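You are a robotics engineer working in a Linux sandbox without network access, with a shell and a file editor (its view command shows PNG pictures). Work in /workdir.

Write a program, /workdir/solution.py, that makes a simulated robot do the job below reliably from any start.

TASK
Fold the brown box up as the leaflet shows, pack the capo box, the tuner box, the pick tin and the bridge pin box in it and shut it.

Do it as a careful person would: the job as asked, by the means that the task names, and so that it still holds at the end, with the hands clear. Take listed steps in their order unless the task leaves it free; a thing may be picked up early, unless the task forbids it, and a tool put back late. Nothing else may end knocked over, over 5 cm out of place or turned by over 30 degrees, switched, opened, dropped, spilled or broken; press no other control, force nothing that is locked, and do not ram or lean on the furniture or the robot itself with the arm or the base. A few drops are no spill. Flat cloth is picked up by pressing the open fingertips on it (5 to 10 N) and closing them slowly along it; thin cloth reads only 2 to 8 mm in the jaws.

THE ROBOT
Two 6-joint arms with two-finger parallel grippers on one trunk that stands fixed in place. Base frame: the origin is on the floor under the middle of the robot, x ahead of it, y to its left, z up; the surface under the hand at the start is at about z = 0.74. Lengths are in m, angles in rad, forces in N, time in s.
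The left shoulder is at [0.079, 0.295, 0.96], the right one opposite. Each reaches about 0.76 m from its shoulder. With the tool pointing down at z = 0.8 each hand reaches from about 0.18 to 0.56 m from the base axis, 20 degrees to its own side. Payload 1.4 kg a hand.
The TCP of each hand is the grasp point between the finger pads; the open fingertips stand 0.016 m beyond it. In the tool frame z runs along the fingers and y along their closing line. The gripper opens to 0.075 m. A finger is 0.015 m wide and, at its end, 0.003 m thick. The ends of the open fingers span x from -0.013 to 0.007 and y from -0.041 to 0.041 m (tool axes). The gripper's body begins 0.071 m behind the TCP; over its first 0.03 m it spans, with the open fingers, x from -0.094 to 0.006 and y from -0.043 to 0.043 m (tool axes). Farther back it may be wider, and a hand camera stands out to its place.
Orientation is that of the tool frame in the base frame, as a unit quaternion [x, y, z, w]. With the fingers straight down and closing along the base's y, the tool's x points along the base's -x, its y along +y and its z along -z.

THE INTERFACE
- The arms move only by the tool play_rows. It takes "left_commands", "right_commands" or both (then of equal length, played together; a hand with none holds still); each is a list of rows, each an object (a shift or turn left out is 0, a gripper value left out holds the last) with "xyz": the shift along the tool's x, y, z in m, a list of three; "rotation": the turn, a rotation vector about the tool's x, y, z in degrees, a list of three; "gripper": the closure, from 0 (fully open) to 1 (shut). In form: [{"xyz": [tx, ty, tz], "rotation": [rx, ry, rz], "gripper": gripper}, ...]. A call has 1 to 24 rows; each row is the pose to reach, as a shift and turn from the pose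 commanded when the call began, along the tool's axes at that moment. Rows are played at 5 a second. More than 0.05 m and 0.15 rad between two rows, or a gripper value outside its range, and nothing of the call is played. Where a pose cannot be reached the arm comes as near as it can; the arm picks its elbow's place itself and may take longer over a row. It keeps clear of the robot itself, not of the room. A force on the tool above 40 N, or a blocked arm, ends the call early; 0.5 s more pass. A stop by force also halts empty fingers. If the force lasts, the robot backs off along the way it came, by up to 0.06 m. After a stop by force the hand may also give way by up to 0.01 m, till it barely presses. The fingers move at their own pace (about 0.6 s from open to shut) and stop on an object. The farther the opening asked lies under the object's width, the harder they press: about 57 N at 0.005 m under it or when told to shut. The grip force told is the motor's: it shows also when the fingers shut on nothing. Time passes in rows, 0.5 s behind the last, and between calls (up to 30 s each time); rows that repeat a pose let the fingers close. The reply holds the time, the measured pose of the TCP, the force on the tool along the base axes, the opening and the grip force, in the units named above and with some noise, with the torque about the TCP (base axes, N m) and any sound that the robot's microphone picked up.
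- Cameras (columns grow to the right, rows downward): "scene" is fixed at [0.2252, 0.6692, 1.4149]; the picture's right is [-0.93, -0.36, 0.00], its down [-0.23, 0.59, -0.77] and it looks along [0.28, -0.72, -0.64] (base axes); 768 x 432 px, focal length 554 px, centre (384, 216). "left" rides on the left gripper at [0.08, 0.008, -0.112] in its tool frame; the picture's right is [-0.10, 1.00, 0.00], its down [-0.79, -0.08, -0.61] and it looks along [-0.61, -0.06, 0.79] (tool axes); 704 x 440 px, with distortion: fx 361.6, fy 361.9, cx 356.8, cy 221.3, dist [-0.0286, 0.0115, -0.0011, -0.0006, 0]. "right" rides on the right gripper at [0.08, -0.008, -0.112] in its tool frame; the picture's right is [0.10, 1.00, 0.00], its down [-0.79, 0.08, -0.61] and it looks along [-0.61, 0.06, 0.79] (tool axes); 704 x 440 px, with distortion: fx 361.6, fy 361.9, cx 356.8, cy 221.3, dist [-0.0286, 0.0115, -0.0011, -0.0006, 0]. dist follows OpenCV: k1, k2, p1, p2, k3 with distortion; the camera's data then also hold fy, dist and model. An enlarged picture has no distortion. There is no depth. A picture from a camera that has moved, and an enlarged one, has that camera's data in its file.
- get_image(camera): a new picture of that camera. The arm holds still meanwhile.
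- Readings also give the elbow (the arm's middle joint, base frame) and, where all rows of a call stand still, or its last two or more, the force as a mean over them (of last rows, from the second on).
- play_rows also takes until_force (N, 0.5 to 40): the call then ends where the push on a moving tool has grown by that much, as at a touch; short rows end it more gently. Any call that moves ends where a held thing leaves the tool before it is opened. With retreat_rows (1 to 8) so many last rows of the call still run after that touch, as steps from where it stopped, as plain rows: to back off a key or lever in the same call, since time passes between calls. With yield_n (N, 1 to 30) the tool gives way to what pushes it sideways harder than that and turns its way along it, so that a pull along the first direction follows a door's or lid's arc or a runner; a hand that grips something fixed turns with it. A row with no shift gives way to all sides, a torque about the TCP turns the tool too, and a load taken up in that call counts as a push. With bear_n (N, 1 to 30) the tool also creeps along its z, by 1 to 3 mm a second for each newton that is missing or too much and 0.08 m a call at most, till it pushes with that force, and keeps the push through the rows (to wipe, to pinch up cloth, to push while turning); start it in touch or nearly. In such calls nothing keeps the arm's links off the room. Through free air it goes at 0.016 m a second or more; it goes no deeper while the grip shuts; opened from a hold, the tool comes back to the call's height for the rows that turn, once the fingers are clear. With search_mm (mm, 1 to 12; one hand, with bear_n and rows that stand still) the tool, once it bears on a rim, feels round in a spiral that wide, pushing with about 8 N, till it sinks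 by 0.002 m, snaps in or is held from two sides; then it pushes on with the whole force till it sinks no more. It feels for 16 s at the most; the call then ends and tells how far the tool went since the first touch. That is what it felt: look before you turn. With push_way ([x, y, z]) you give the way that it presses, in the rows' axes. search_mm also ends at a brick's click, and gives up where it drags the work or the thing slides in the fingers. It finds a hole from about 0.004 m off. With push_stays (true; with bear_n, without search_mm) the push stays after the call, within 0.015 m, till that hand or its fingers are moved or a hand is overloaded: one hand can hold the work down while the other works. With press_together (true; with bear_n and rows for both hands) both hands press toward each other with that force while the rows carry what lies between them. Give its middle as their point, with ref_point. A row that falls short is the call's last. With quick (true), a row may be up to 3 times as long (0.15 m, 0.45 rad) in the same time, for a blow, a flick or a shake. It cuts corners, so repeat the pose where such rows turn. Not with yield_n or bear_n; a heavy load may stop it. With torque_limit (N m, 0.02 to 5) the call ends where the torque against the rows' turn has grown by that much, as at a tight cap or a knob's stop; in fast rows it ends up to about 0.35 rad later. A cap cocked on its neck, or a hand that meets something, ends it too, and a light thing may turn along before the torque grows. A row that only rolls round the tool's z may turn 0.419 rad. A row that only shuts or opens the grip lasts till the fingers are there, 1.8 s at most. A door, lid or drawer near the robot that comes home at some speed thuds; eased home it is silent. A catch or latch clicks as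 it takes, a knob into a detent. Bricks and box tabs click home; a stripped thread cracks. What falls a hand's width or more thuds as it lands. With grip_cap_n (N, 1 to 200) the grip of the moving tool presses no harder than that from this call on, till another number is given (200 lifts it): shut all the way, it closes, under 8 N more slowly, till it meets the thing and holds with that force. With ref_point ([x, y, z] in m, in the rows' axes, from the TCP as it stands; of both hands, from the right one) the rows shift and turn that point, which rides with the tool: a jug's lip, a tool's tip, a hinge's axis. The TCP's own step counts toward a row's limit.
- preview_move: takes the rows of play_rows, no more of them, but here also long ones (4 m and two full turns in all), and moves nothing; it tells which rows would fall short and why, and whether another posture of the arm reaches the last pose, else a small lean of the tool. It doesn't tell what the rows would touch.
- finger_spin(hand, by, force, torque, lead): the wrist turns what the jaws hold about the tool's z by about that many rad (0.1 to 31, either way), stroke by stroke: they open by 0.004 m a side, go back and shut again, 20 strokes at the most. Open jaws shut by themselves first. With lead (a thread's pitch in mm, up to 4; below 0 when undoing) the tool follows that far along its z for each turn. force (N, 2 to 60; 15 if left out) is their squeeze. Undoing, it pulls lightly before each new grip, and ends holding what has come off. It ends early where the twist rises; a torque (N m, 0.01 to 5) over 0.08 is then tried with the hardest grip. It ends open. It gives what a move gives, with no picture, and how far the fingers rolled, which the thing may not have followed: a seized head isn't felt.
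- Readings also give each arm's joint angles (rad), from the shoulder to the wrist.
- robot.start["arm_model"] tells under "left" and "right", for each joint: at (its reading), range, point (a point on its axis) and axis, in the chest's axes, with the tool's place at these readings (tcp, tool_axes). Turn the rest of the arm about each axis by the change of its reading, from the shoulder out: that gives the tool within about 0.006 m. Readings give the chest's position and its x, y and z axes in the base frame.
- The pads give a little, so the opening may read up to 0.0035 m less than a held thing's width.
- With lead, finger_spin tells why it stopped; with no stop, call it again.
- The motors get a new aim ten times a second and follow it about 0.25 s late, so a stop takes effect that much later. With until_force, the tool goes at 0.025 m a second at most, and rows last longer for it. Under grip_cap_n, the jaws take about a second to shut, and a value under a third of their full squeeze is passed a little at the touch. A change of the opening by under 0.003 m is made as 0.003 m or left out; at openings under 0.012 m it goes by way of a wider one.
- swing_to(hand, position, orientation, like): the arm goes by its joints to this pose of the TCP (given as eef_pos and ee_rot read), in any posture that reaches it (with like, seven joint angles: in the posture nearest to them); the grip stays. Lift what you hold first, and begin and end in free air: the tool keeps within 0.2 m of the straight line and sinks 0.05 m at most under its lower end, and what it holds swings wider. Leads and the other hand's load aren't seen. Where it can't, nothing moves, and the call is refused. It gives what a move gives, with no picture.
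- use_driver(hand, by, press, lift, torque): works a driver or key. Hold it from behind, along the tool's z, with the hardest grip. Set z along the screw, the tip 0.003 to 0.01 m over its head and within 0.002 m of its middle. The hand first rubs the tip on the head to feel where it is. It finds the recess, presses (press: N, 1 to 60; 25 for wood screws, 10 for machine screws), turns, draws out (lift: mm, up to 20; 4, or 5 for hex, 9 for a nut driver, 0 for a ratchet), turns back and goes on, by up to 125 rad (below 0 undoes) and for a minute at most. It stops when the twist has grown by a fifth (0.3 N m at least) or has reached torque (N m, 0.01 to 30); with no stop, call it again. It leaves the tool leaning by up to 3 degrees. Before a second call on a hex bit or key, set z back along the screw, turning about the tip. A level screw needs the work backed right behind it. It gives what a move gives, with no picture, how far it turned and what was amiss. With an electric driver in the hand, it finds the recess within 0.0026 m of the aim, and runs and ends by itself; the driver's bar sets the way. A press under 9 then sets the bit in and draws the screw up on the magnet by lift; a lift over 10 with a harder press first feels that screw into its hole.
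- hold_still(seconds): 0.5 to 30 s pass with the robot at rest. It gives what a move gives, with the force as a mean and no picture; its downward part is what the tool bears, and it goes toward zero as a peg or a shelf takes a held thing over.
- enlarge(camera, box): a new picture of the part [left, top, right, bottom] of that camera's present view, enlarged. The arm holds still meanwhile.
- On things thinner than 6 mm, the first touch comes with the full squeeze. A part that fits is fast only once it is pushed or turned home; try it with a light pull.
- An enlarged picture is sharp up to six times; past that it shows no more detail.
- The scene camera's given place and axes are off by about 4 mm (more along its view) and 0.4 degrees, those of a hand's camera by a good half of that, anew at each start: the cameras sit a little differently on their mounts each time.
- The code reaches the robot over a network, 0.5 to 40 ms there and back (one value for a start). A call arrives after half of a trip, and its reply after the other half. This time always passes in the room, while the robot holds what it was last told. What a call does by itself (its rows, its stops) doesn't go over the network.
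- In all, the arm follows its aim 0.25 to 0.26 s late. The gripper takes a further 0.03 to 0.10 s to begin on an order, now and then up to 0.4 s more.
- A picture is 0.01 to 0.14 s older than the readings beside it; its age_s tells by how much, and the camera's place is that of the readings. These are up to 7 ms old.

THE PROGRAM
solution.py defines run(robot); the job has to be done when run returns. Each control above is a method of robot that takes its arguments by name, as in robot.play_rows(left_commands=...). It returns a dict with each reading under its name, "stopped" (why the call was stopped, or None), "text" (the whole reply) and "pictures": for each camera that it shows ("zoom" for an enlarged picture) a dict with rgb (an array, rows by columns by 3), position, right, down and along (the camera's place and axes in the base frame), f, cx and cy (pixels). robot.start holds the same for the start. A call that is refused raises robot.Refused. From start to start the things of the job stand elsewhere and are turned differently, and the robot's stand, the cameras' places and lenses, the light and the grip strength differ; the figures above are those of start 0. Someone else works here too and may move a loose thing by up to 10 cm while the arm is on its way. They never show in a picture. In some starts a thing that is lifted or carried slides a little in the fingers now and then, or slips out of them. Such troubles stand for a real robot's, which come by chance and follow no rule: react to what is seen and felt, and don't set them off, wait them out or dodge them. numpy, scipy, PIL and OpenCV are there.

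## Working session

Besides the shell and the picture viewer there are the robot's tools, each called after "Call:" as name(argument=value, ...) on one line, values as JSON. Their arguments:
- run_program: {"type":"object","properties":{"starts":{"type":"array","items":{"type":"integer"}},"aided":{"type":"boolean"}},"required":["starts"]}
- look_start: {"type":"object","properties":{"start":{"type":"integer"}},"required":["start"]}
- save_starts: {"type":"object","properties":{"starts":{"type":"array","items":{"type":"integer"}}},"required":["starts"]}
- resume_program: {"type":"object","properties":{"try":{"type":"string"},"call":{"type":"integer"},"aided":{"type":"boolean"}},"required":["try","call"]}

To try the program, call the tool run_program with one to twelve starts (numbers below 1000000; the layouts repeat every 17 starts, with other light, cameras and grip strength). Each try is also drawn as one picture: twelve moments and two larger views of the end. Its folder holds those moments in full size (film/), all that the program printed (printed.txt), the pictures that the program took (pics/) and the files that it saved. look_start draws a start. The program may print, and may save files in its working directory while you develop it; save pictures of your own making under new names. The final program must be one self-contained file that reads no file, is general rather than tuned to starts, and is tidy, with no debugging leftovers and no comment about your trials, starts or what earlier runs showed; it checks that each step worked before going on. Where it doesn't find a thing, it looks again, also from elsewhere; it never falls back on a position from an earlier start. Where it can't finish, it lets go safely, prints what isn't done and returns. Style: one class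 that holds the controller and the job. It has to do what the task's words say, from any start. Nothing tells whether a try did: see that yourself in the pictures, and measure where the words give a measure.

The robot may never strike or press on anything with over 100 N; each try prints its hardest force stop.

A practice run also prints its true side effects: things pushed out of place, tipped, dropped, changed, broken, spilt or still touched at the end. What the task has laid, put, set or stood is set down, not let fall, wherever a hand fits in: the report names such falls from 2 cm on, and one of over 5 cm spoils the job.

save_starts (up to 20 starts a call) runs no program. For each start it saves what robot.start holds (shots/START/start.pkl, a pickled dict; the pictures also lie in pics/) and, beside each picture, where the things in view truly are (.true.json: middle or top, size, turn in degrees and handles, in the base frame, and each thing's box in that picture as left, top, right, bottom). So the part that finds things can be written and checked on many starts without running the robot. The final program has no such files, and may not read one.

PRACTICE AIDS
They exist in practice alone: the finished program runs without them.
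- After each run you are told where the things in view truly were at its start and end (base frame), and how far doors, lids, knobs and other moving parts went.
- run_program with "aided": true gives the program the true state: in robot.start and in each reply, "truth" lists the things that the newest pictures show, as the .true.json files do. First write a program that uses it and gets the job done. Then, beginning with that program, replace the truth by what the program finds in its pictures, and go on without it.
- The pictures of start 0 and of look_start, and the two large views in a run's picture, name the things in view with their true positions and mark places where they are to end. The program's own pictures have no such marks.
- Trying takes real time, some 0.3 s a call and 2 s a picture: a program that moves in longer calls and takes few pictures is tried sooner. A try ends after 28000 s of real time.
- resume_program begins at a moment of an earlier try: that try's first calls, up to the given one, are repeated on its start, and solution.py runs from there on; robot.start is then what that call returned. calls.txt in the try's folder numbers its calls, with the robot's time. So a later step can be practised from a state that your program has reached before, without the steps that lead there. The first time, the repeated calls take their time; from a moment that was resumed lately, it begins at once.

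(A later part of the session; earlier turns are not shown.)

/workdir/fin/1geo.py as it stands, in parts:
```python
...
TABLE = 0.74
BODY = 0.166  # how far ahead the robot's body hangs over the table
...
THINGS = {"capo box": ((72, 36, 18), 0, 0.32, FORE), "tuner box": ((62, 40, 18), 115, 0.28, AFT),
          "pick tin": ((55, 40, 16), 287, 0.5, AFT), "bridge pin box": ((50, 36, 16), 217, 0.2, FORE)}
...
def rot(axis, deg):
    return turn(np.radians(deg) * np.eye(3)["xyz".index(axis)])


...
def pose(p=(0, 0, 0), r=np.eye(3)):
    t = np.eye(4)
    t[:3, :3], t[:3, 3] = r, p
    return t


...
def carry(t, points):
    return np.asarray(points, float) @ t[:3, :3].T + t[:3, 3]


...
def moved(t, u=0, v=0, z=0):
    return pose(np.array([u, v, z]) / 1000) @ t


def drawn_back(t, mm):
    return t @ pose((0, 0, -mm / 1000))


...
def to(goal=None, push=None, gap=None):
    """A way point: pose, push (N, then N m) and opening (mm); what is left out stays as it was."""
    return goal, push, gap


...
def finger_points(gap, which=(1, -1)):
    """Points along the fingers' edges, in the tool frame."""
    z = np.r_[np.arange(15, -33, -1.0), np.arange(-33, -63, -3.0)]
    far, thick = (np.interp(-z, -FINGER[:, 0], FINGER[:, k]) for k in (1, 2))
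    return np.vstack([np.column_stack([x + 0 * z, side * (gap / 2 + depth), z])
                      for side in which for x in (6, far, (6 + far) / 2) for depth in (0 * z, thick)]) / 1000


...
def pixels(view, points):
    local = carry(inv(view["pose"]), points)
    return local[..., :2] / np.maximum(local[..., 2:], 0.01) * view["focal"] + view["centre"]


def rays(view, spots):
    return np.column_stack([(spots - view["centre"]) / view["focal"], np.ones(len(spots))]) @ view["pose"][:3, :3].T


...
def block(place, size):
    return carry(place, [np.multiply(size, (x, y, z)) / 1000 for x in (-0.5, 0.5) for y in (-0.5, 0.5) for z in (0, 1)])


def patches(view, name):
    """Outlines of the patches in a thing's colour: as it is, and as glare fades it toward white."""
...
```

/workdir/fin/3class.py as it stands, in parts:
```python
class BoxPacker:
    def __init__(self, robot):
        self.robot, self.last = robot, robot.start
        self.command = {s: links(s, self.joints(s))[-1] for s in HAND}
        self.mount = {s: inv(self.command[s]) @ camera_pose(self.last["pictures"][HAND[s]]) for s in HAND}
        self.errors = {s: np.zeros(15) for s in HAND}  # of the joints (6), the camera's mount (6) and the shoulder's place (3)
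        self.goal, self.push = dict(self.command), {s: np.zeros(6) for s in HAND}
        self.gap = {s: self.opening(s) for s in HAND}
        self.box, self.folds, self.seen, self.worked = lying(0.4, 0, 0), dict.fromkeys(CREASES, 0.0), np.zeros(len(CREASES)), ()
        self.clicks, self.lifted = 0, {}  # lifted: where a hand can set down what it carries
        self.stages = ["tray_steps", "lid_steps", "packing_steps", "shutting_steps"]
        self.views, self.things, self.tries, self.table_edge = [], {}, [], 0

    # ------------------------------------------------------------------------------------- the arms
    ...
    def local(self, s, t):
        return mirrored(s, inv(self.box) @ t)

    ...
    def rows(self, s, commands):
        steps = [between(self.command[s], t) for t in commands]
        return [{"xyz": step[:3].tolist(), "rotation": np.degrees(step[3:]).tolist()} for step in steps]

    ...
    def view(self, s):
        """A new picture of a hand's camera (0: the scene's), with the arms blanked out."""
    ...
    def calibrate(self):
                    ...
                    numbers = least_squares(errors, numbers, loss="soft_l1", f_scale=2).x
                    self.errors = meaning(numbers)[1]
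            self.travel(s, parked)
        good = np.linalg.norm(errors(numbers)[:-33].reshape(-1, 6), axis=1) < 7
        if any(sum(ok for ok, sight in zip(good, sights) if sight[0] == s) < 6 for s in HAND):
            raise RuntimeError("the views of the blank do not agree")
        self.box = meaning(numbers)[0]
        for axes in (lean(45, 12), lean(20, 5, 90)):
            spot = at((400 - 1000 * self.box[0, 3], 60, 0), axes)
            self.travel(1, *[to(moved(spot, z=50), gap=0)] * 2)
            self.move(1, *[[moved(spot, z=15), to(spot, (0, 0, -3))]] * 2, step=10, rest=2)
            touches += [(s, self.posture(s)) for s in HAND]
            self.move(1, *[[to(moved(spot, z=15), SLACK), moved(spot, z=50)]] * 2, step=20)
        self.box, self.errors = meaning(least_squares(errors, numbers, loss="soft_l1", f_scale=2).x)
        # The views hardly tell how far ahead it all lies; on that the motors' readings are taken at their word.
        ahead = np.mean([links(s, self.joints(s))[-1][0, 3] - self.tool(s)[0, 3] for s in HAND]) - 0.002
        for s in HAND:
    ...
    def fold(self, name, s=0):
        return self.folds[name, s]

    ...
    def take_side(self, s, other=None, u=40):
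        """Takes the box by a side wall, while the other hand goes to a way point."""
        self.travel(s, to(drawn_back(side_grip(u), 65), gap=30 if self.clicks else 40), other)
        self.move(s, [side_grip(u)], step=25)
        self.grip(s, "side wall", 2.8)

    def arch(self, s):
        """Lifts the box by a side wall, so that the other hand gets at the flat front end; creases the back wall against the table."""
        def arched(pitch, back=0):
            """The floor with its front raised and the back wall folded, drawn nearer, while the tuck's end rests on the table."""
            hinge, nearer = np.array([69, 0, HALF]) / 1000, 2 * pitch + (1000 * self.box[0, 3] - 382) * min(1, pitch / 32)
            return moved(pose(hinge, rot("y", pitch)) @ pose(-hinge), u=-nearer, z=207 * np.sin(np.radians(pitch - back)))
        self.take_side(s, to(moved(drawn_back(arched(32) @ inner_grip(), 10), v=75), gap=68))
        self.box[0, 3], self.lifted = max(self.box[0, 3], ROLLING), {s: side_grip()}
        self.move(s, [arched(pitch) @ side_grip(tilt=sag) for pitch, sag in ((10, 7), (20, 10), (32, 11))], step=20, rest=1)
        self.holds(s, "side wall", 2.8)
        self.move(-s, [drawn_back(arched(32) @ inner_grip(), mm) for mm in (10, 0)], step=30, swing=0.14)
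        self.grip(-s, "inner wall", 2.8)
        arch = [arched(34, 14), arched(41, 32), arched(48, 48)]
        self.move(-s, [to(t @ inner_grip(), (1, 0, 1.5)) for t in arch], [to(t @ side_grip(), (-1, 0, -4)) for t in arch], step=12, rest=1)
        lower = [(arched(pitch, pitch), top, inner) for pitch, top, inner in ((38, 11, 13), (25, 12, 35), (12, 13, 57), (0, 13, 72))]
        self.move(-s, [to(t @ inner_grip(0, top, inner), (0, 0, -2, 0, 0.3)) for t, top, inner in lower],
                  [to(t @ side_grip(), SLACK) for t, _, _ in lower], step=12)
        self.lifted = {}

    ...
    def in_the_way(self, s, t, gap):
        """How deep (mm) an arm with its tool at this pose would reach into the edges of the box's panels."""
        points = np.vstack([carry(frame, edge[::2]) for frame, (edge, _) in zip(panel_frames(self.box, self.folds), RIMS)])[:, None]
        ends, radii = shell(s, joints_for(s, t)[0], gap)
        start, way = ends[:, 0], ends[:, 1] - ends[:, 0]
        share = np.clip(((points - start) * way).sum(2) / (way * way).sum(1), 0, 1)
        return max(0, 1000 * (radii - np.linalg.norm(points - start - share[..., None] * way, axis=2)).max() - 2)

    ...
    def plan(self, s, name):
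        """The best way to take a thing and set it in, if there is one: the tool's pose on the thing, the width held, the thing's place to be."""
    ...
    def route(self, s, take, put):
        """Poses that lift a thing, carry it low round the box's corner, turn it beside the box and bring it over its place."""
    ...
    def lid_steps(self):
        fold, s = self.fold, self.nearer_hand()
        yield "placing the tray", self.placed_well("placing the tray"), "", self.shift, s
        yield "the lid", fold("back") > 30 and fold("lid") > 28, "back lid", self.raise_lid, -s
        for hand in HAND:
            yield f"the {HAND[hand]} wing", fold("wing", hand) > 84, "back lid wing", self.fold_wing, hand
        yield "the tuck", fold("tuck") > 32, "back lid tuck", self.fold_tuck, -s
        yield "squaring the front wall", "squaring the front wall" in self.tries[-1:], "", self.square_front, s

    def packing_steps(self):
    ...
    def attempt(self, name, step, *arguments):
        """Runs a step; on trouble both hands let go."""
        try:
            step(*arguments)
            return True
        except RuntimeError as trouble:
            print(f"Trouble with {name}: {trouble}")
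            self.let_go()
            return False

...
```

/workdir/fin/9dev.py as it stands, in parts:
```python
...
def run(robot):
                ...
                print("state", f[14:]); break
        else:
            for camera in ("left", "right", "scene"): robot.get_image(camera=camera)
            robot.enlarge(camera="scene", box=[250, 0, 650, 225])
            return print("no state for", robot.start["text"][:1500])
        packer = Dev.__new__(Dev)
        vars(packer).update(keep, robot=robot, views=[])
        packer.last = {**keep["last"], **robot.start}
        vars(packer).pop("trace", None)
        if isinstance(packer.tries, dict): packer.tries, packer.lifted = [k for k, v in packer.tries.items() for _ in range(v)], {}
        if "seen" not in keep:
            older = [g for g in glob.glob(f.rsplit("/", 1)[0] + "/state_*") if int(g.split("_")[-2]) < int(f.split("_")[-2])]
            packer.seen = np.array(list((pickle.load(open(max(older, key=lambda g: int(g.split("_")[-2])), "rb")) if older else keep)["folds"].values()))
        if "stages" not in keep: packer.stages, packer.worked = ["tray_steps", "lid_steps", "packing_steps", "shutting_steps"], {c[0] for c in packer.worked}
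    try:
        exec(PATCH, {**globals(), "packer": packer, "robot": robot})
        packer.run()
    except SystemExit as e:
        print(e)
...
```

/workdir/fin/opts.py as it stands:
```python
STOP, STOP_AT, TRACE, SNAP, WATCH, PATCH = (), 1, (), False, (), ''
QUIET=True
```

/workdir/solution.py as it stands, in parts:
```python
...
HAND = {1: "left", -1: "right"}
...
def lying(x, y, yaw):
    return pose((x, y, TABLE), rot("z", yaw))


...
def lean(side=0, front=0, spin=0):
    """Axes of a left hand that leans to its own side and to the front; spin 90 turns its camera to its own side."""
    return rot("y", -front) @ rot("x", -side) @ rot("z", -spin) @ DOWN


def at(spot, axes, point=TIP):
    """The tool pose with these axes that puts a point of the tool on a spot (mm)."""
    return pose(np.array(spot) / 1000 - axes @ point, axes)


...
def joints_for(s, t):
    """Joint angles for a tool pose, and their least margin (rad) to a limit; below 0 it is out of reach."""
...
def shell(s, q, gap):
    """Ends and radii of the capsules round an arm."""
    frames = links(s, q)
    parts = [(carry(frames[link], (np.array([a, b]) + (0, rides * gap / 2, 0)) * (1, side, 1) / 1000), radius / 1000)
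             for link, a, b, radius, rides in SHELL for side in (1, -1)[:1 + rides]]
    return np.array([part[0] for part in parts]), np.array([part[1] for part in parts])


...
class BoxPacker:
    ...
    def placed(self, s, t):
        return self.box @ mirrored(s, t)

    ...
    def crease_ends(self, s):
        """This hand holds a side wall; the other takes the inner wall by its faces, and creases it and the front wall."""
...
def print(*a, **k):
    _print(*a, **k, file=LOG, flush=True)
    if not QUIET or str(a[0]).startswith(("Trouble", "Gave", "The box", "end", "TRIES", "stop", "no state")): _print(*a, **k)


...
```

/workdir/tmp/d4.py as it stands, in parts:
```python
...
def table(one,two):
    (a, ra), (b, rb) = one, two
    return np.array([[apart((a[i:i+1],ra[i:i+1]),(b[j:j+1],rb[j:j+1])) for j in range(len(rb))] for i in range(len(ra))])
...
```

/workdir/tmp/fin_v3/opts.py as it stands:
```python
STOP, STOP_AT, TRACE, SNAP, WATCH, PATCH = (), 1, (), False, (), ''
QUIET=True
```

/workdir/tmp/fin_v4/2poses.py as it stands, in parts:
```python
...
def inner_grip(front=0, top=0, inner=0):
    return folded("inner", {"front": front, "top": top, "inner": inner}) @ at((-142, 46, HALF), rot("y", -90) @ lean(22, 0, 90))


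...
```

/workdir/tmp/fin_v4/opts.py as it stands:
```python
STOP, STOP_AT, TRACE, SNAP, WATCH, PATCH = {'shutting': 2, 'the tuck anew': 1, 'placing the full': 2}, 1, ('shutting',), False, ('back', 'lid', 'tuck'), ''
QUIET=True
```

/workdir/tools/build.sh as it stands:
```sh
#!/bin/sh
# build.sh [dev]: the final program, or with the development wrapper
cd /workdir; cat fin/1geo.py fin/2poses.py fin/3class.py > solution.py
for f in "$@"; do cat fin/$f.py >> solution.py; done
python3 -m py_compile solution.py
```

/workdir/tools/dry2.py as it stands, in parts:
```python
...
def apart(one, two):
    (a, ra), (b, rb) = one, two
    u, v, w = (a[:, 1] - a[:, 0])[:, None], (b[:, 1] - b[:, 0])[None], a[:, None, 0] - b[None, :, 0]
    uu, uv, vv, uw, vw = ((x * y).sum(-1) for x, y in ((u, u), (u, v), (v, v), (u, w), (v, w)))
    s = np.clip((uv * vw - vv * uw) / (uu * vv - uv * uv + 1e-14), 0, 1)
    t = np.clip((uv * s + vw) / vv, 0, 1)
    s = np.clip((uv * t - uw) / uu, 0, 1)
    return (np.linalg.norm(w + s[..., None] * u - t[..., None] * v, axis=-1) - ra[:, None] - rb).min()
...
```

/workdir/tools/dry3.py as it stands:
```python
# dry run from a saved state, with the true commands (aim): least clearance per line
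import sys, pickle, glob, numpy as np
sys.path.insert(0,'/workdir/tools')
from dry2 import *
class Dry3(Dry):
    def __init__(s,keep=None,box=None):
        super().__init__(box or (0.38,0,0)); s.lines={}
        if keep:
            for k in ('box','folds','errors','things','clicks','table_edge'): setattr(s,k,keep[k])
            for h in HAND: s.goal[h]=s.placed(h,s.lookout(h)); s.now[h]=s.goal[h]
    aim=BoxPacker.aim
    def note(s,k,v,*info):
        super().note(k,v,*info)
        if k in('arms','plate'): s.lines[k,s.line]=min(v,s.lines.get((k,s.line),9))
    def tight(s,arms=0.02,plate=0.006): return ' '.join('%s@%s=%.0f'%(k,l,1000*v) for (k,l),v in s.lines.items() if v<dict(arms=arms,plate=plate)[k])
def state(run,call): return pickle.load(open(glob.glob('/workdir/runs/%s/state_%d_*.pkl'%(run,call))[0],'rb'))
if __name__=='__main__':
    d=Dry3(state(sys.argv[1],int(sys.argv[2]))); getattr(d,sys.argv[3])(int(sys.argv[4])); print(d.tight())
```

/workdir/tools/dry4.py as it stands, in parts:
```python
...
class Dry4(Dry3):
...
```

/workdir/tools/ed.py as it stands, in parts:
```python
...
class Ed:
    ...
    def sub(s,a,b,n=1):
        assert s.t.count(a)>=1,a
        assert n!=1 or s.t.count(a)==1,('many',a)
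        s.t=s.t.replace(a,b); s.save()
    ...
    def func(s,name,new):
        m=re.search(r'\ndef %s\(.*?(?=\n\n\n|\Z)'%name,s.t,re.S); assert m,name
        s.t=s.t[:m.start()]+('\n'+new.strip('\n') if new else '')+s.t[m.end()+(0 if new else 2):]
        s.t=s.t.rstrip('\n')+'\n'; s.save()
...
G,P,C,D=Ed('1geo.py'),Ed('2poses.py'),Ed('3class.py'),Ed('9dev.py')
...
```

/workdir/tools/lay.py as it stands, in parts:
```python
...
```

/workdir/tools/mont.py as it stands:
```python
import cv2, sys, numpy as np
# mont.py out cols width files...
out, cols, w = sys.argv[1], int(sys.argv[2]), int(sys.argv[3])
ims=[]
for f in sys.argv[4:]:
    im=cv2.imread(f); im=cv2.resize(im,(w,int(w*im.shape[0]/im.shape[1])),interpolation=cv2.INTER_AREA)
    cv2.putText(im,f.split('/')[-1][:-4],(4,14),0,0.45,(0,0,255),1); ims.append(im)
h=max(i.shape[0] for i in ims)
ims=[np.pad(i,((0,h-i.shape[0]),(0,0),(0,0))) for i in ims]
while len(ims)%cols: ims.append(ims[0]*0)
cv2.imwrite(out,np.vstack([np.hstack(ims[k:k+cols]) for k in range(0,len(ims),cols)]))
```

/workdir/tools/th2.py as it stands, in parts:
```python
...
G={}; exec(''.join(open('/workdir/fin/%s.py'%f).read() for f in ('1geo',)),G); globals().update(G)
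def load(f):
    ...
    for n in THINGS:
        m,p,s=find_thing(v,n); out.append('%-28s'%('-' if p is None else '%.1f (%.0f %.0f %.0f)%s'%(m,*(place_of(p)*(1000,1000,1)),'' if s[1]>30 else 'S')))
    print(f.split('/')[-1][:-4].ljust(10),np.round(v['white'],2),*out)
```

```bash
cd /workdir && cat > /tmp/a.py <<'E'
import sys; sys.path.insert(0,'/workdir/tools')
from dry3 import *
np.set_printoptions(suppress=True,precision=1,linewidth=200)
k=state('130_start44',142); 
for x,yaw in ((.379,4),(.379,0),(.379,-4),(.379,8),(.379,-8),(.40,4)):
    d=Dry3(k); d.box=lying(x,-.034,yaw); d.crease_ends(-1); print(x,yaw,d.tight(plate=0.02),'reach %.2f'%d.w['reach'][0],d.w['reach'][1:3])
for v in (60,70,80):
  for yaw in (0,20):
    d=Dry3(box=(.41,0,yaw)); out=[]
    for axes in (lean(45, 12), lean(20, 5, 90)):
        spot = at((400 - 1000 * d.box[0, 3], v, 0), axes); out.append(apart(*[shell(h,joints_for(h,d.placed(h,spot))[0],0) for h in HAND]))
    print(v,yaw,1000*np.array(out))
E
python3 /tmp/a.py; grep -n "def arch" solution.py; sed -n 40,48p runs/130_start47/calls.txt | tr '\n' ';'
```

```text
0.379 4 plate@arch:1061=8 arms@crease_ends:1077=12 arms@crease_ends:1080=9 reach 0.23 ('arch:1059', -1)
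0.379 0 arms@crease_ends:1077=14 plate@crease_ends:1077=2 arms@crease_ends:1080=11 reach 0.36 ('crease_ends:1077', 1)
0.379 -4 arms@crease_ends:1077=15 plate@crease_ends:1077=5 arms@crease_ends:1080=12 reach 0.32 ('crease_ends:1077', 1)
0.379 8 arms@crease_ends:1077=10 plate@crease_ends:1077=-10 arms@crease_ends:1080=8 reach 0.45 ('crease_ends:1077', 1)
0.379 -8 arms@crease_ends:1077=14 plate@crease_ends:1077=6 arms@crease_ends:1080=14 reach 0.28 ('crease_ends:1077', 1)
0.4 4 arms@crease_ends:1077=12 plate@crease_ends:1077=17 arms@crease_ends:1080=9 reach 0.32 ('crease_ends:1077', 1)
60 0 [106.8 -25.4]
60 20 [106.8 -25.4]
70 0 [126.8  -5.4]
70 20 [126.8  -5.4]
80 0 [146.8  14.6]
80 20 [146.8  14.6]
1046:    def arch(self, s):
1048:        def arched(pitch, back=0):
40 64.3 s play_rows;41 68.2 s play_rows;42 70.4 s play_rows;43 71.7 s play_rows;44 74.9 s play_rows;45 77.1 s play_rows;46 77.9 s play_rows;47 78.8 s play_rows;48 81.3 s play_rows;
```

```bash
cd /workdir && cat > /tmp/a.py <<'E'
import sys; sys.path.insert(0,'/workdir/tools')
from dry3 import *
np.set_printoptions(suppress=True,precision=2,linewidth=200)
class X(Dry3):
    def play(s,rows,gaps):
        super().play(rows,gaps)
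        if not hasattr(s,'did'):
            s.did=1
            for k,t in enumerate(rows[1]):
                q=joints_for(1,t)[0]; p=carry(t,np.vstack([finger_points(68)[::3],BODY])); i=np.maximum(p[:,0]-0.166,p[:,2]-0.875).argmin()
                if k>7: print(k+1,(1000*t[:3,3]).round(),t[:3,2],t[:3,0],q,(1000*p[i]).round())
            ab,r=shell(1,q,68); print(np.c_[1000*ab.reshape(-1,6),1000*r].round())
d=X(state('130_start44',131)); d.box=lying(.380,-.033,4.3); d.crease_ends(-1); print(d.tight(plate=0.03))
E
python3 /tmp/a.py; grep -h "would meet the robot" runs/*/log.txt | sed 's/.*(row/row/' | sort | uniq -c | sort -rn | head -5; grep -l "would meet the robot" runs/1*/log.txt
```

```text
9 [198.  65. 968.] [ 0.69 -0.25 -0.68] [ 0.1   0.96 -0.25] [ 1.49 -0.22  2.26  0.69  2.3  -0.24] [181.  64. 932.]
10 [184.  61. 975.] [ 0.73 -0.3  -0.61] [ 0.15  0.95 -0.29] [ 1.59 -0.25  2.3   0.65  2.4  -0.2 ] [170.  59. 938.]
11 [170.  67. 980.] [ 0.77 -0.33 -0.54] [ 0.21  0.94 -0.27] [ 1.7  -0.27  2.34  0.68  2.51 -0.15] [159.  65. 942.]
12 [156.  68. 985.] [ 0.8  -0.36 -0.47] [ 0.27  0.93 -0.26] [ 1.8  -0.27  2.36  0.69  2.62 -0.1 ] [149.  65. 946.]
13 [156.  66. 985.] [ 0.8  -0.37 -0.47] [ 0.27  0.93 -0.27] [ 1.8  -0.26  2.36  0.69  2.61 -0.11] [148.  63. 946.]
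[[ 185.   67. 1008.  139.   89. 1048.    8.]
 [ 148.   61.  949.   90.   81.  971.    8.]
 [ 183.   62. 1010.  115.    7. 1072.    8.]
 [ 146.   56.  951.   66.   -1.  994.    8.]
 [ 131.   94. 1052.  107.    9. 1077.   14.]
 [  82.   86.  975.   58.    1. 1000.   14.]
 [  68.   52. 1016.   92.   56. 1053.   26.]
 [  68.   60. 1042.    8.   87. 1077.   32.]
 [  46.   70. 1055.   80.  184. 1021.    9.]
 [  84.  189. 1018.   82.  192. 1019.   22.]
 [  18.  119. 1142.   10.   83. 1092.   46.]
 [  12.   89. 1100.   -4.   23. 1096.   37.]
 [  64.  318. 1267.   16.  106. 1144.   42.]]
plate@arch:1061=8 arms@crease_ends:1077=12 plate@crease_ends:1077=23 arms@crease_ends:1080=9
      6 row 4: the arm would meet the robot's body; short by 0.013 m and 0.017 rad)
      4 row 4: the arm would meet the robot's body; short by 0.012 m and 0.017 rad)
      4 row 3: the arm would meet the robot's body; short by 0.005 m and 0.0 rad)
      4 row 12: the arm would meet the robot's body; short by 0.01 m and 0.07 rad)
      3 row 1: the arm would meet the robot's body; short by 0.004 m and 0.017 rad)
runs/105_start12/log.txt
runs/110_start32/log.txt
runs/118_start46/log.txt
runs/130_start44/log.txt
```

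```bash
cd /workdir && cat > /tmp/e.py <<'E'
import sys; sys.path.insert(0,'/workdir/tools')
from ed import *
C.sub("(1000 * self.box[0, 3] - 382) * min(1, pitch / 32)","(1000 * self.box[0, 3] - ahead) * min(1, pitch / 32)")
C.sub('''        self.take_side(s, to(moved(drawn_back(arched(32) @ inner_grip(), 10), v=75), gap=68))
''','''        for ahead in range(382, 423, 10):
            waiting = moved(drawn_back(arched(32) @ inner_grip(), 10), v=75)
            if self.reaches(-s, [waiting, *(arched(*angles) @ inner_grip() for angles in ((32, 0), (41, 32), (48, 48)))]):
                break
        self.take_side(s, to(waiting, gap=68))
''')
C.sub("spot = at((400 - 1000 * self.box[0, 3], 60, 0), axes)","spot = at((400 - 1000 * self.box[0, 3], 76, 0), axes)")
C.sub('''self.views, self.things, self.tries, self.table_edge = [], {}, [], 0
''','''self.views, self.things, self.table_edge = [], {}, 0
        self.tries, self.runs = [], []  # the steps that were begun, and those that ran through
''')
C.sub('''            step(*arguments)
            return True
''','''            step(*arguments)
            self.runs.append(name)
            return True
''')
C.sub('''            yield f"the {HAND[hand]} wing", fold("wing", hand) > 84, "back lid wing", self.fold_wing, hand
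        yield "the tuck", fold("tuck") > 32, "back lid tuck", self.fold_tuck, -s
        yield "squaring the front wall", "squaring the front wall" in self.tries[-1:], "", self.square_front, s
''','''            name = f"the {HAND[hand]} wing"
            yield name, fold("wing", hand) > 84 or self.runs.count(name) > 2, "back lid wing", self.fold_wing, hand
        yield "the tuck", fold("tuck") > 32 or self.runs.count("the tuck") > 1, "back lid tuck", self.fold_tuck, -s
        yield "squaring the front wall", "squaring the front wall" in self.tries[-1:], "", self.square_front, s
''')
D.sub('''        vars(packer).pop("trace", None)
''','''        vars(packer).pop("trace", None)
        vars(packer).setdefault("runs", [])
''')
E
python3 /tmp/e.py; cat > /tmp/a.py <<'E'
import sys; sys.path.insert(0,'/workdir/tools')
from dry3 import *
np.set_printoptions(suppress=True,precision=2,linewidth=200)
class X(Dry3):
    def reaches(s,*a): s.k-=1; return s.k<0
    def play(s,rows,gaps):
        super().play(rows,gaps)
        if s.line.startswith('arch'):
            s.el=min([s.el]+[joints_for(-1,t)[0][2] for t in rows.get(-1,[])])
            s.wx=min([s.wx]+[(lambda ab,r:(ab[:,:,0].min(1)-r)[[7,10,11]].min())(*shell(1,joints_for(1,t)[0],0)) for t in rows.get(1,[])])
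for y,yaw in ((-.034,4),(0,0),(0,4),(0,-4)):
  for k in range(5):
    d=X(state('130_start44',131)); d.k=k; d.el=d.wx=9; d.box=lying(.39,y,yaw); d.crease_ends(-1); print(y,yaw,382+10*k,'elbow %.2f wrist x %.0f'%(d.el,1000*d.wx),'reach %.2f'%d.w['reach'][0],d.w['reach'][1:4],d.tight(arms=0.005))
E
python3 /tmp/a.py
```

```text
-0.034 4 382 elbow 1.20 wrist x -33 reach 0.23 ('arch:1064', -1, array([0.41, 1.07, 1.2 , 1.26, 1.42, 0.37])) 
-0.034 4 392 elbow 1.12 wrist x -21 reach 0.19 ('arch:1064', -1, array([0.4 , 1.11, 1.12, 1.3 , 1.43, 0.36])) 
-0.034 4 402 elbow 1.04 wrist x -10 reach 0.14 ('arch:1064', -1, array([0.4 , 1.15, 1.04, 1.34, 1.43, 0.35])) 
-0.034 4 412 elbow 0.94 wrist x 1 reach 0.10 ('arch:1064', -1, array([0.39, 1.2 , 0.94, 1.39, 1.43, 0.35])) 
-0.034 4 422 elbow 0.82 wrist x 12 reach 0.05 ('arch:1064', -1, array([0.38, 1.26, 0.82, 1.45, 1.43, 0.34])) 
0 0 382 elbow 1.16 wrist x -26 reach 0.21 ('arch:1064', -1, array([0.48, 1.09, 1.16, 1.26, 1.37, 0.49])) 
0 0 392 elbow 1.08 wrist x -12 reach 0.16 ('arch:1064', -1, array([0.47, 1.13, 1.08, 1.3 , 1.37, 0.48])) 
0 0 402 elbow 0.99 wrist x -1 reach 0.12 ('arch:1064', -1, array([0.46, 1.17, 0.99, 1.34, 1.38, 0.47])) 
0 0 412 elbow 0.89 wrist x 10 reach 0.08 ('arch:1064', -1, array([0.45, 1.22, 0.89, 1.4 , 1.38, 0.46])) 
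0 0 422 elbow 0.78 wrist x 16 reach 0.03 ('arch:1064', -1, array([0.44, 1.28, 0.78, 1.46, 1.38, 0.45])) 
0 4 382 elbow 1.08 wrist x -36 reach 0.17 ('arch:1064', -1, array([0.48, 1.13, 1.08, 1.31, 1.4 , 0.43])) 
0 4 392 elbow 0.99 wrist x -22 reach 0.12 ('arch:1064', -1, array([0.47, 1.17, 0.99, 1.35, 1.4 , 0.42])) 
0 4 402 elbow 0.89 wrist x -10 reach 0.08 ('arch:1064', -1, array([0.46, 1.22, 0.89, 1.4 , 1.4 , 0.41])) 
0 4 412 elbow 0.77 wrist x 1 reach 0.03 ('arch:1064', -1, array([0.46, 1.28, 0.77, 1.47, 1.41, 0.41])) 
0 4 422 elbow 0.62 wrist x 12 reach -0.01 ('arch:1064', -1, array([0.45, 1.36, 0.62, 1.53, 1.41, 0.4 ])) 
0 -4 382 elbow 1.23 wrist x -16 reach 0.25 ('arch:1064', -1, array([0.47, 1.05, 1.23, 1.21, 1.34, 0.55])) 
0 -4 392 elbow 1.16 wrist x -5 reach 0.21 ('arch:1064', -1, array([0.46, 1.09, 1.16, 1.25, 1.35, 0.54])) 
0 -4 402 elbow 1.08 wrist x 3 reach 0.17 ('arch:1064', -1, array([0.45, 1.13, 1.08, 1.29, 1.35, 0.53])) 
0 -4 412 elbow 1.00 wrist x 13 reach 0.12 ('arch:1064', -1, array([0.44, 1.17, 1.  , 1.33, 1.36, 0.52])) 
0 -4 422 elbow 0.90 wrist x 21 reach 0.08 ('arch:1064', -1, array([0.43, 1.22, 0.9 , 1.38, 1.36, 0.51])) 
```

```bash
cd /workdir && sed -i 's/for ahead in range(382, 423, 10):/for ahead in (382, 392, 402, 412):/' fin/3class.py && sh tools/build.sh 9dev
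```

```text
(no output)
```

Call:
resume_program(try="130_start44", call=131, aided=true)

```text
start 44: the program ran to its end; ended at 1002 s after 531 calls; force stops 0; side effects: none; picture: runs/131_start44/film.png
truly, at the start (base frame, m): brown box middle [0.343, -0.073, 0.741], turned -74.0 degrees; capo box middle [0.481, 0.219, 0.749], turned 140.0 degrees; brown box inside top [0.344, -0.073, 0.743], turned -74.0 degrees; tuner box middle [0.532, -0.276, 0.749], turned -126.0 degrees; pick tin middle [0.328, 0.165, 0.748], turned 83.0 degrees; bridge pin box middle [0.356, -0.279, 0.748], turned 49.0 degrees; brown box left side middle [0.313, 0.032, 0.741], turned to 0.0 degrees (shut 90.0, open 0.0); brown box left front ear middle [0.222, 0.006, 0.741], turned to -0.0 degrees (shut 90.0, open 0.0); brown box left back ear middle [0.401, 0.056, 0.741], turned to 0.0 degrees (shut 90.0, open 0.0); brown box front wall middle [0.255, -0.098, 0.741], turned to -0.0 degrees (shut 90.0, open 0.0); brown box wall top middle [0.23, -0.106, 0.741], turned to -0.0 degrees (shut 90.0, open 0.0); brown box right front ear middle [0.282, -0.204, 0.741], turned to -0.0 degrees (shut 90.0, open 0.0); brown box right side middle [0.373, -0.178, 0.741], turned to 0.0 degrees (shut 90.0, open 0.0); brown box inner wall middle [0.205, -0.113, 0.741], turned to 0.0 degrees (shut 90.0, open 0.0); brown box back wall middle [0.431, -0.048, 0.741], turned to -0.0 degrees (shut 90.0, open 0.0); brown box left lid wing middle [0.49, 0.071, 0.741], turned to 0.0 degrees (shut 90.0, open 0.0)
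truly, at the end (base frame, m): brown box middle [0.393, -0.034, 0.741], turned -88.0 degrees; capo box middle [0.363, 0.0, 0.752], turned 92.0 degrees; brown box inside top [0.394, -0.034, 0.743], turned -88.0 degrees; tuner box middle [0.415, -0.091, 0.772], turned -90.0 degrees; pick tin middle [0.411, 0.012, 0.751], turned 92.0 degrees; bridge pin box middle [0.356, -0.279, 0.748], turned 49.0 degrees; brown box left side middle [0.389, 0.053, 0.764], turned to 89.0 degrees (shut 90.0, open 0.0); brown box right side middle [0.396, -0.12, 0.764], turned to 89.3 degrees (shut 90.0, open 0.0); brown box right front ear middle [0.329, -0.094, 0.764], turned to 89.6 degrees (shut 90.0, open 0.0); brown box left front ear middle [0.325, 0.022, 0.765], turned to 89.6 degrees (shut 90.0, open 0.0); brown box wall top middle [0.327, -0.036, 0.787], turned to 83.3 degrees (shut 90.0, open 0.0); brown box left lid wing middle [0.524, 0.053, 0.816], turned to 91.4 degrees (shut 90.0, open 0.0); brown box left back ear middle [0.457, 0.03, 0.764], turned to 87.2 degrees (shut 90.0, open 0.0); brown box right back ear middle [0.463, -0.092, 0.764], turned to 84.9 degrees (shut 90.0, open 0.0); brown box right lid wing middle [0.531, -0.109, 0.816], turned to 92.5 degrees (shut 90.0, open 0.0); brown box inner wall middle [0.331, -0.036, 0.765], turned to 95.7 degrees (shut 90.0, open 0.0)
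truly, parts that move: brown box left side turns from 90 (shut) to 0 (open) degrees: 0 at the start, 0 to 159.5 on the way, 89 at the end; brown box left front ear turns from 90 (shut) to 0 (open) degrees: -0 at the start, -73.9 to 160 on the way, 89.6 at the end; brown box left back ear turns from 90 (shut) to 0 (open) degrees: 0 at the start, -73.4 to 170.8 on the way, 87.2 at the end; brown box front wall turns from 90 (shut) to 0 (open) degrees: -0 at the start, -4.9 to 90.7 on the way, 89.4 at the end; brown box wall top turns from 90 (shut) to 0 (open) degrees: -0 at the start, -1 to 84.5 on the way, 83.3 at the end; brown box right front ear turns from 90 (shut) to 0 (open) degrees: -0 at the start, -68.9 to 161.6 on the way, 89.6 at the end; brown box right side turns from 90 (shut) to 0 (open) degrees: 0 at the start, 0 to 158.7 on the way, 89.3 at the end; brown box inner wall turns from 90 (shut) to 0 (open) degrees: 0 at the start, -1.3 to 126.4 on the way, 95.7 at the end
Trouble with packing the tuner box: the tuner box is not in the right hand
Trouble with packing the tuner box: the tuner box is not to be found
Trouble with packing the tuner box: the tuner box is not to be found
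Trouble with packing the tuner box: the tuner box is not to be found
Trouble with packing the tuner box: the tuner box is not to be found
Trouble with packing the tuner box: the tuner box is not to be found
Trouble with packing the tuner box: the tuner box is not to be found
Gave up: packing the tuner box failed again and again
end c662 t=1002 box 393 -34 z741 yaw 2 tilt 0 Lside=89 Rside=89 Rfear=90 Lfear=90 top=83 Lwing=91 Lbear=87 Rbear=85 Rwing=92 inner=96
TRIES {'drawing the blank out': 2, 'packing the tuner box': 8} troubles ('packing the tuner box', 'packing the tuner box', 'packing the tuner box', 'packing the tuner box', 'packing the tuner box', 'packing the tuner box', 'packing the tuner box')
```

```bash
cd /workdir && sed -n '/== packing/,$p' runs/131_start44/log.txt | cut -c1-220 | head -40; ls runs/131_start44/pics | grep png | tr '\n' ' ' | cut -c1-1500
```

```text
== packing the capo box 
   found left [471. 223. 141.] (72, 36, 18) true [481. 219. 749. 140.   0.]
   previews 1
   plan width 36 tool z [-0.09  0.   -1.  ] slot [-26.  32.  90.] z 3
   inspect capo box [-27.  34.  90.] True true [-28.  35.  12.  90.   0.]
  look[316] t=551 box 387 -34 0 off -5 3 0 top=63(83)
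== packing the tuner box 
   found right [ 526. -275.   55.] (62, 40, 18) true [ 532. -276.  749. -126.    0.]
   previews 1
   plan width 40 tool z [ 0.26  0.   -0.97] slot [ 23. -37.  90.] z 3
Trouble with packing the tuner box: the tuner box is not in the right hand
  look[339] t=580 box 387 -35 0 off -5 2 0 top=63(83)
== packing the tuner box 
   found right [ 505. -180.   35.] (62, 40, 18) true [ 512. -184.  749. -146.    0.]
   previews 1
   plan width 40 tool z [ 0.26  0.   -0.97] slot [ 23. -37.  90.] z 3
   inspect capo box [-29.  38.  92.] True true [-29.  35.  12.  90.   0.]
   inspect tuner box [ 27. -52.   0.] True true [ 20. -58.  32.  88.  46.]
  look[369] t=616 box 387 -31 3 off -6 3 1 top=62(83)
== packing the pick tin 
   found left [321. 169.  84.] (55, 40, 16) true [328. 165. 748.  83.   0.]
   previews 1
   plan width 40 tool z [-0.26  0.   -0.97] slot [23. 41. 90.] z 3
   inspect capo box [-28.  33.  90.] True true [-29.  35.  12.  90.   0.]
   inspect tuner box [ 25. -75.  93.] False true [ 20. -58.  32.  88.  46.]
   inspect pick tin [21. 43. 89.] True true [20. 45. 11. 90.  0.]
  look[396] t=648 box 388 -30 3 off -5 4 1 top=61(83)
== packing the tuner box 
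Trouble with packing the tuner box: the tuner box is not to be found
  look[439] t=708 box 388 -30 3 off -5 4 1 top=60(83)
== packing the tuner box 
Trouble with packing the tuner box: the tuner box is not to be found
  look[487] t=771 box 388 -31 3 off -5 3 1 top=60(83)
== packing the tuner box 
Trouble with packing the tuner box: the tuner box is not to be found
  look[530] t=829 box 388 -30 3 off -5 4 1 top=60(83)
== packing the tuner box 
Trouble with packing the tuner box: the tuner box is not to be found
  look[573] t=886 box 388 -30 3 off -5 4 1 top=59(83)
== packing the tuner box 
165_left.png 166_right.png 186_left.png 187_right.png 225_left.png 226_right.png 234_left.png 235_right.png 252_left.png 253_right.png 279_left.png 280_right.png 310_left.png 311_right.png 323_left.png 324_right.png 335_left.png 336_right.png 338_left.png 340_left.png 343_left.png 361_left.png 363_left.png 364_right.png 366_right.png 369_right.png 387_left.png 388_right.png 390_right.png 392_right.png 395_right.png 416_right.png 418_left.png 419_right.png 421_left.png 424_left.png 444_left.png 446_left.png 447_right.png 449_right.png 451_right.png 453_right.png 455_right.png 456_scene.png 458_left.png 460_right.png 462_right.png 464_right.png 466_left.png 468_right.png 470_left.png 472_right.png 474_right.png 476_left.png 478_right.png 480_right.png 490_left.png 491_right.png 493_left.png 494_right.png 496_right.png 498_right.png 500_right.png 502_left.png 503_scene.png 505_left.png 507_right.png 509_right.png 511_right.png 513_left.png 515_right.png 517_right.png 519_left.png 521_right.png 523_right.png 525_left.png 527_right.png 529_right.png 539_left.png 540_right.png 542_right.png 544_right.png 546_right.png 548_right.png 549_scene.png 551_left.png 553_right.png 555_right.png 557_right.png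 559_left.png 561_right.png 563_left.png 565_right.png 567_right.png 569_left.png 571_right.png 573_right.png 583_left.png 584_right.png 586_right.png 588_right.png 590_right.png 592_right.png 593_scene.png 595_left.png 597_right.png 599_right.png 601_right.png 603_left.png 605_right.png
```

```bash
cd /workdir && P=runs/131_start44/pics; python3 tools/mont.py tmp/m.png 3 520 $P/369_right.png $P/395_right.png $P/416_right.png $P/444_left.png $P/449_right.png $P/451_right.png; awk '$1>=345 && $1<=370' runs/131_start44/calls.txt | tr '\n' ';'
```

```text
345 584.3 s play_rows;346 584.3 s get_image;347 584.5 s preview_move;348 587.6 s play_rows;349 587.7 s get_image;350 589.0 s play_rows;351 589.7 s play_rows;352 590.4 s play_rows;353 591.1 s play_rows;354 591.9 s play_rows;355 592.7 s play_rows;356 594.0 s play_rows;357 595.7 s play_rows;358 596.6 s play_rows;359 602.0 s play_rows;360 602.9 s play_rows;361 603.6 s play_rows;362 604.3 s play_rows;363 605.0 s play_rows;364 605.9 s play_rows;365 606.6 s play_rows;366 608.5 s play_rows;367 611.8 s play_rows;368 613.2 s play_rows;369 613.2 s get_image;370 616.4 s play_rows;
```

View /workdir/tmp/m.png

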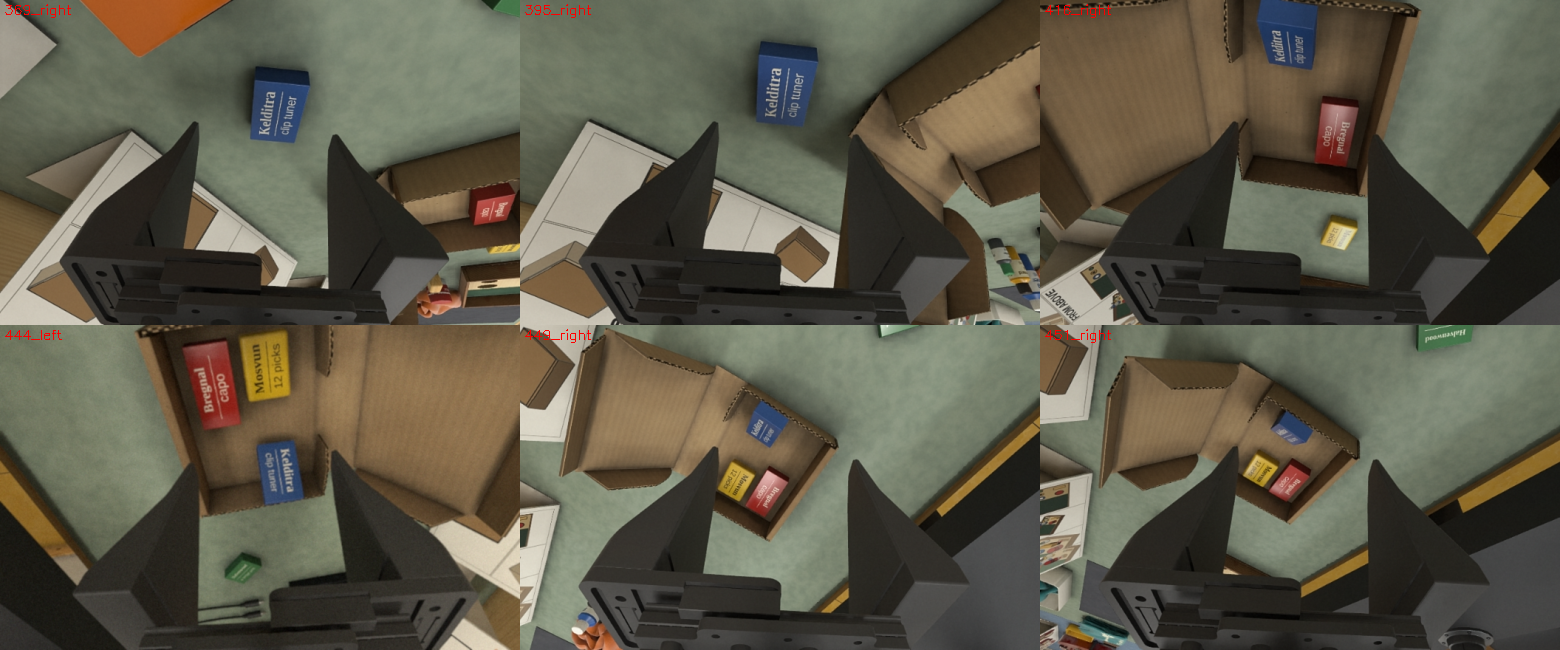

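```bash
cd /workdir && cat > /tmp/a.py <<'E'
import sys; sys.path.insert(0,'/workdir/tools')
from dry4 import *
np.set_printoptions(suppress=True,precision=2,linewidth=200)
d=Dry4(state('131_start44',369)); d.box=lying(.387,-.035,0); print({k:round(v) for k,v in d.folds.items()}); name='tuner box'; d.tries=[name]*2; d.things[name]=lying(.505,-.180,35),THINGS[name][0]; s=-1
hold,width,slot=d.plan(s,name); take,put=d.local(s,d.things[name][0]@hold),d.local(s,slot@hold)
for t in [drawn_back(take,70),drawn_back(take,28),take,*d.route(s,take,put),put]: print((1000*t[:3,3]).round(),t[:3,0],round(d.in_the_way(s,d.placed(s,t),width+14)),round(d.in_the_way(s,d.placed(s,t),width+29)))
E
python3 /tmp/a.py
```

```text
{('front', 0): 87, ('top', 0): 63, ('inner', 0): 97, ('back', 0): 39, ('lid', 0): 40, ('tuck', 0): 52, ('side', 1): 94, ('side', -1): 92, ('fear', 1): 86, ('fear', -1): 86, ('bear', 1): 85, ('bear', -1): 86, ('wing', 1): 94, ('wing', -1): 96}
[102. 156.  86.] [-0.79  0.55 -0.26] 0 4
[111. 150.  46.] [-0.79  0.55 -0.26] 1 9
[116. 146.  19.] [-0.79  0.55 -0.26] 0 6
[116. 146.  49.] [-0.79  0.55 -0.26] 2 9
[116. 165.  49.] [-0.79  0.55 -0.26] 0 0
[ 84. 167.  49.] [-0.79  0.55 -0.26] 0 1
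[ 51. 170.  50.] [-0.79  0.55 -0.26] 0 0
[ 18. 172.  51.] [-0.64  0.73 -0.26] 0 0
[-15. 175.  51.] [-0.45  0.86 -0.26] 0 0
[-15. 175.  51.] [-0.23  0.94 -0.26] 0 0
[-15. 175.  51.] [-0.    0.97 -0.26] 0 0
[-15. 175.  79.] [-0.    0.97 -0.26] 0 0
[23. 39. 79.] [-0.    0.97 -0.26] 0 0
[23. 39. 21.] [-0.    0.97 -0.26] 4 4
```

```bash
cd /workdir && cat > /tmp/e.py <<'E'
import sys; sys.path.insert(0,'/workdir/tools')
from ed import *
G.func('find_thing','''def resting(size, x, y, yaw, pitch=0):
    """The pose of a block with its lowest edge on the table."""
    return lying(x, y, yaw) @ pose((0, 0, abs(np.sin(np.radians(pitch))) * size[0] / 2000), rot("y", pitch))


def find_thing(view, name, propped=False):
    """The patch of a picture that is most like a thing: its misfit (mm), its pose, and its size as it lies (flat, on edge or propped up)."""
    length, width, height = THINGS[name][0]
    ways = np.array([(np.cos(a), np.sin(a)) for a in np.linspace(0, 2 * np.pi, 32, endpoint=False)]).T
    guesses = [(size, doubt, (yaw,)) for size, doubt in (((length, width, height), 0), ((length, height, width), 0.6)) for yaw in (0, 60, 120)]
    guesses += [((length, width, height), 0.8, (yaw, 35)) for yaw in range(0, 360 * propped, 60)]
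    eye, best = view["pose"][:3, 3], (np.inf, None, None)
    for spots in patches(view, name):
        ray = rays(view, (spots.min(0) + spots.max(0))[None] / 2)[0]
        far = (TABLE + 0.01 - eye[2]) / ray[2]
        middle, mm = eye + far * ray, 1000 * far / view["focal"][0]
        if not (far > 0 and 0.1 < middle[0] < 0.8 and abs(middle[1]) < 0.6 and 400 < cv2.contourArea(spots) * mm ** 2 < 6000):
            continue
        for size, doubt, angles in guesses:
            def errors(x):
                over = (spots @ ways).max(0) - (pixels(view, block(resting(size, *x), size)) @ ways).max(0)
                return (over - np.clip(over.mean(), -1, 2)) * mm
            fit = least_squares(errors, (*middle[:2], *angles), x_scale=[0.001] * 2 + [2] * len(angles), method="lm", max_nfev=60)
            best = min(best, (doubt + np.sqrt(np.mean(fit.fun ** 2)), resting(size, *fit.x), size), key=lambda match: match[0])
    return best
''')
E
python3 /tmp/e.py; cat > /tmp/a.py <<'E'
import sys,time; sys.path.insert(0,'/workdir/tools')
from th2 import *
def show(v,n,pr):
    m,p,s=find_thing(v,n,pr)
    if p is None: return '-'
    c=1000*block(p,s).mean(0)
    return '%.1f c(%.0f %.0f %.0f) x%s %s'%(m,*c,np.round(p[:3,0],2),'' if s[1]>30 else 'S')
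for f in ('416_right','444_left','449_right','451_right','453_right','455_right','460_right','462_right'):
    v=load('/workdir/runs/131_start44/pics/%s.png'%f); t=time.time(); print(f,show(v,'tuner box',False),'|',show(v,'tuner box',True),'%.1fs'%(time.time()-t))
E
python3 /tmp/a.py
```

```text
416_right 4.5 c(422 -71 749) x[-0.08  1.    0.  ]  | 2.1 c(417 -74 768) x[ 0.03  0.73 -0.68]  0.2s
444_left 5.3 c(421 -158 749) x[-0.06  1.    0.  ]  | 1.4 c(416 -138 771) x[ 0.06  0.57 -0.82]  0.2s
449_right 5.0 c(433 -66 749) x[0.01 1.   0.  ]  | 1.6 c(430 -71 768) x[ 0.07  0.7  -0.71]  0.2s
451_right 9.2 c(427 -75 760) x[-0.99 -0.14  0.  ] S | 1.4 c(429 -84 771) x[ 0.01  0.52 -0.85]  0.3s
453_right 5.4 c(433 -67 749) x[0. 1. 0.]  | 1.7 c(431 -72 768) x[-0.07 -0.71  0.7 ]  0.2s
455_right 9.8 c(427 -77 760) x[0.99 0.14 0.  ] S | 1.4 c(430 -86 771) x[-0.01 -0.52  0.85]  0.3s
460_right 9.9 c(427 -80 760) x[-0.99 -0.12  0.  ] S | 1.5 c(430 -87 771) x[ 0.01  0.54 -0.84]  0.3s
462_right 9.1 c(437 -79 760) x[-1.   -0.02  0.  ] S | 1.7 c(434 -89 772) x[ 0.06  0.42 -0.91]  0.3s
```

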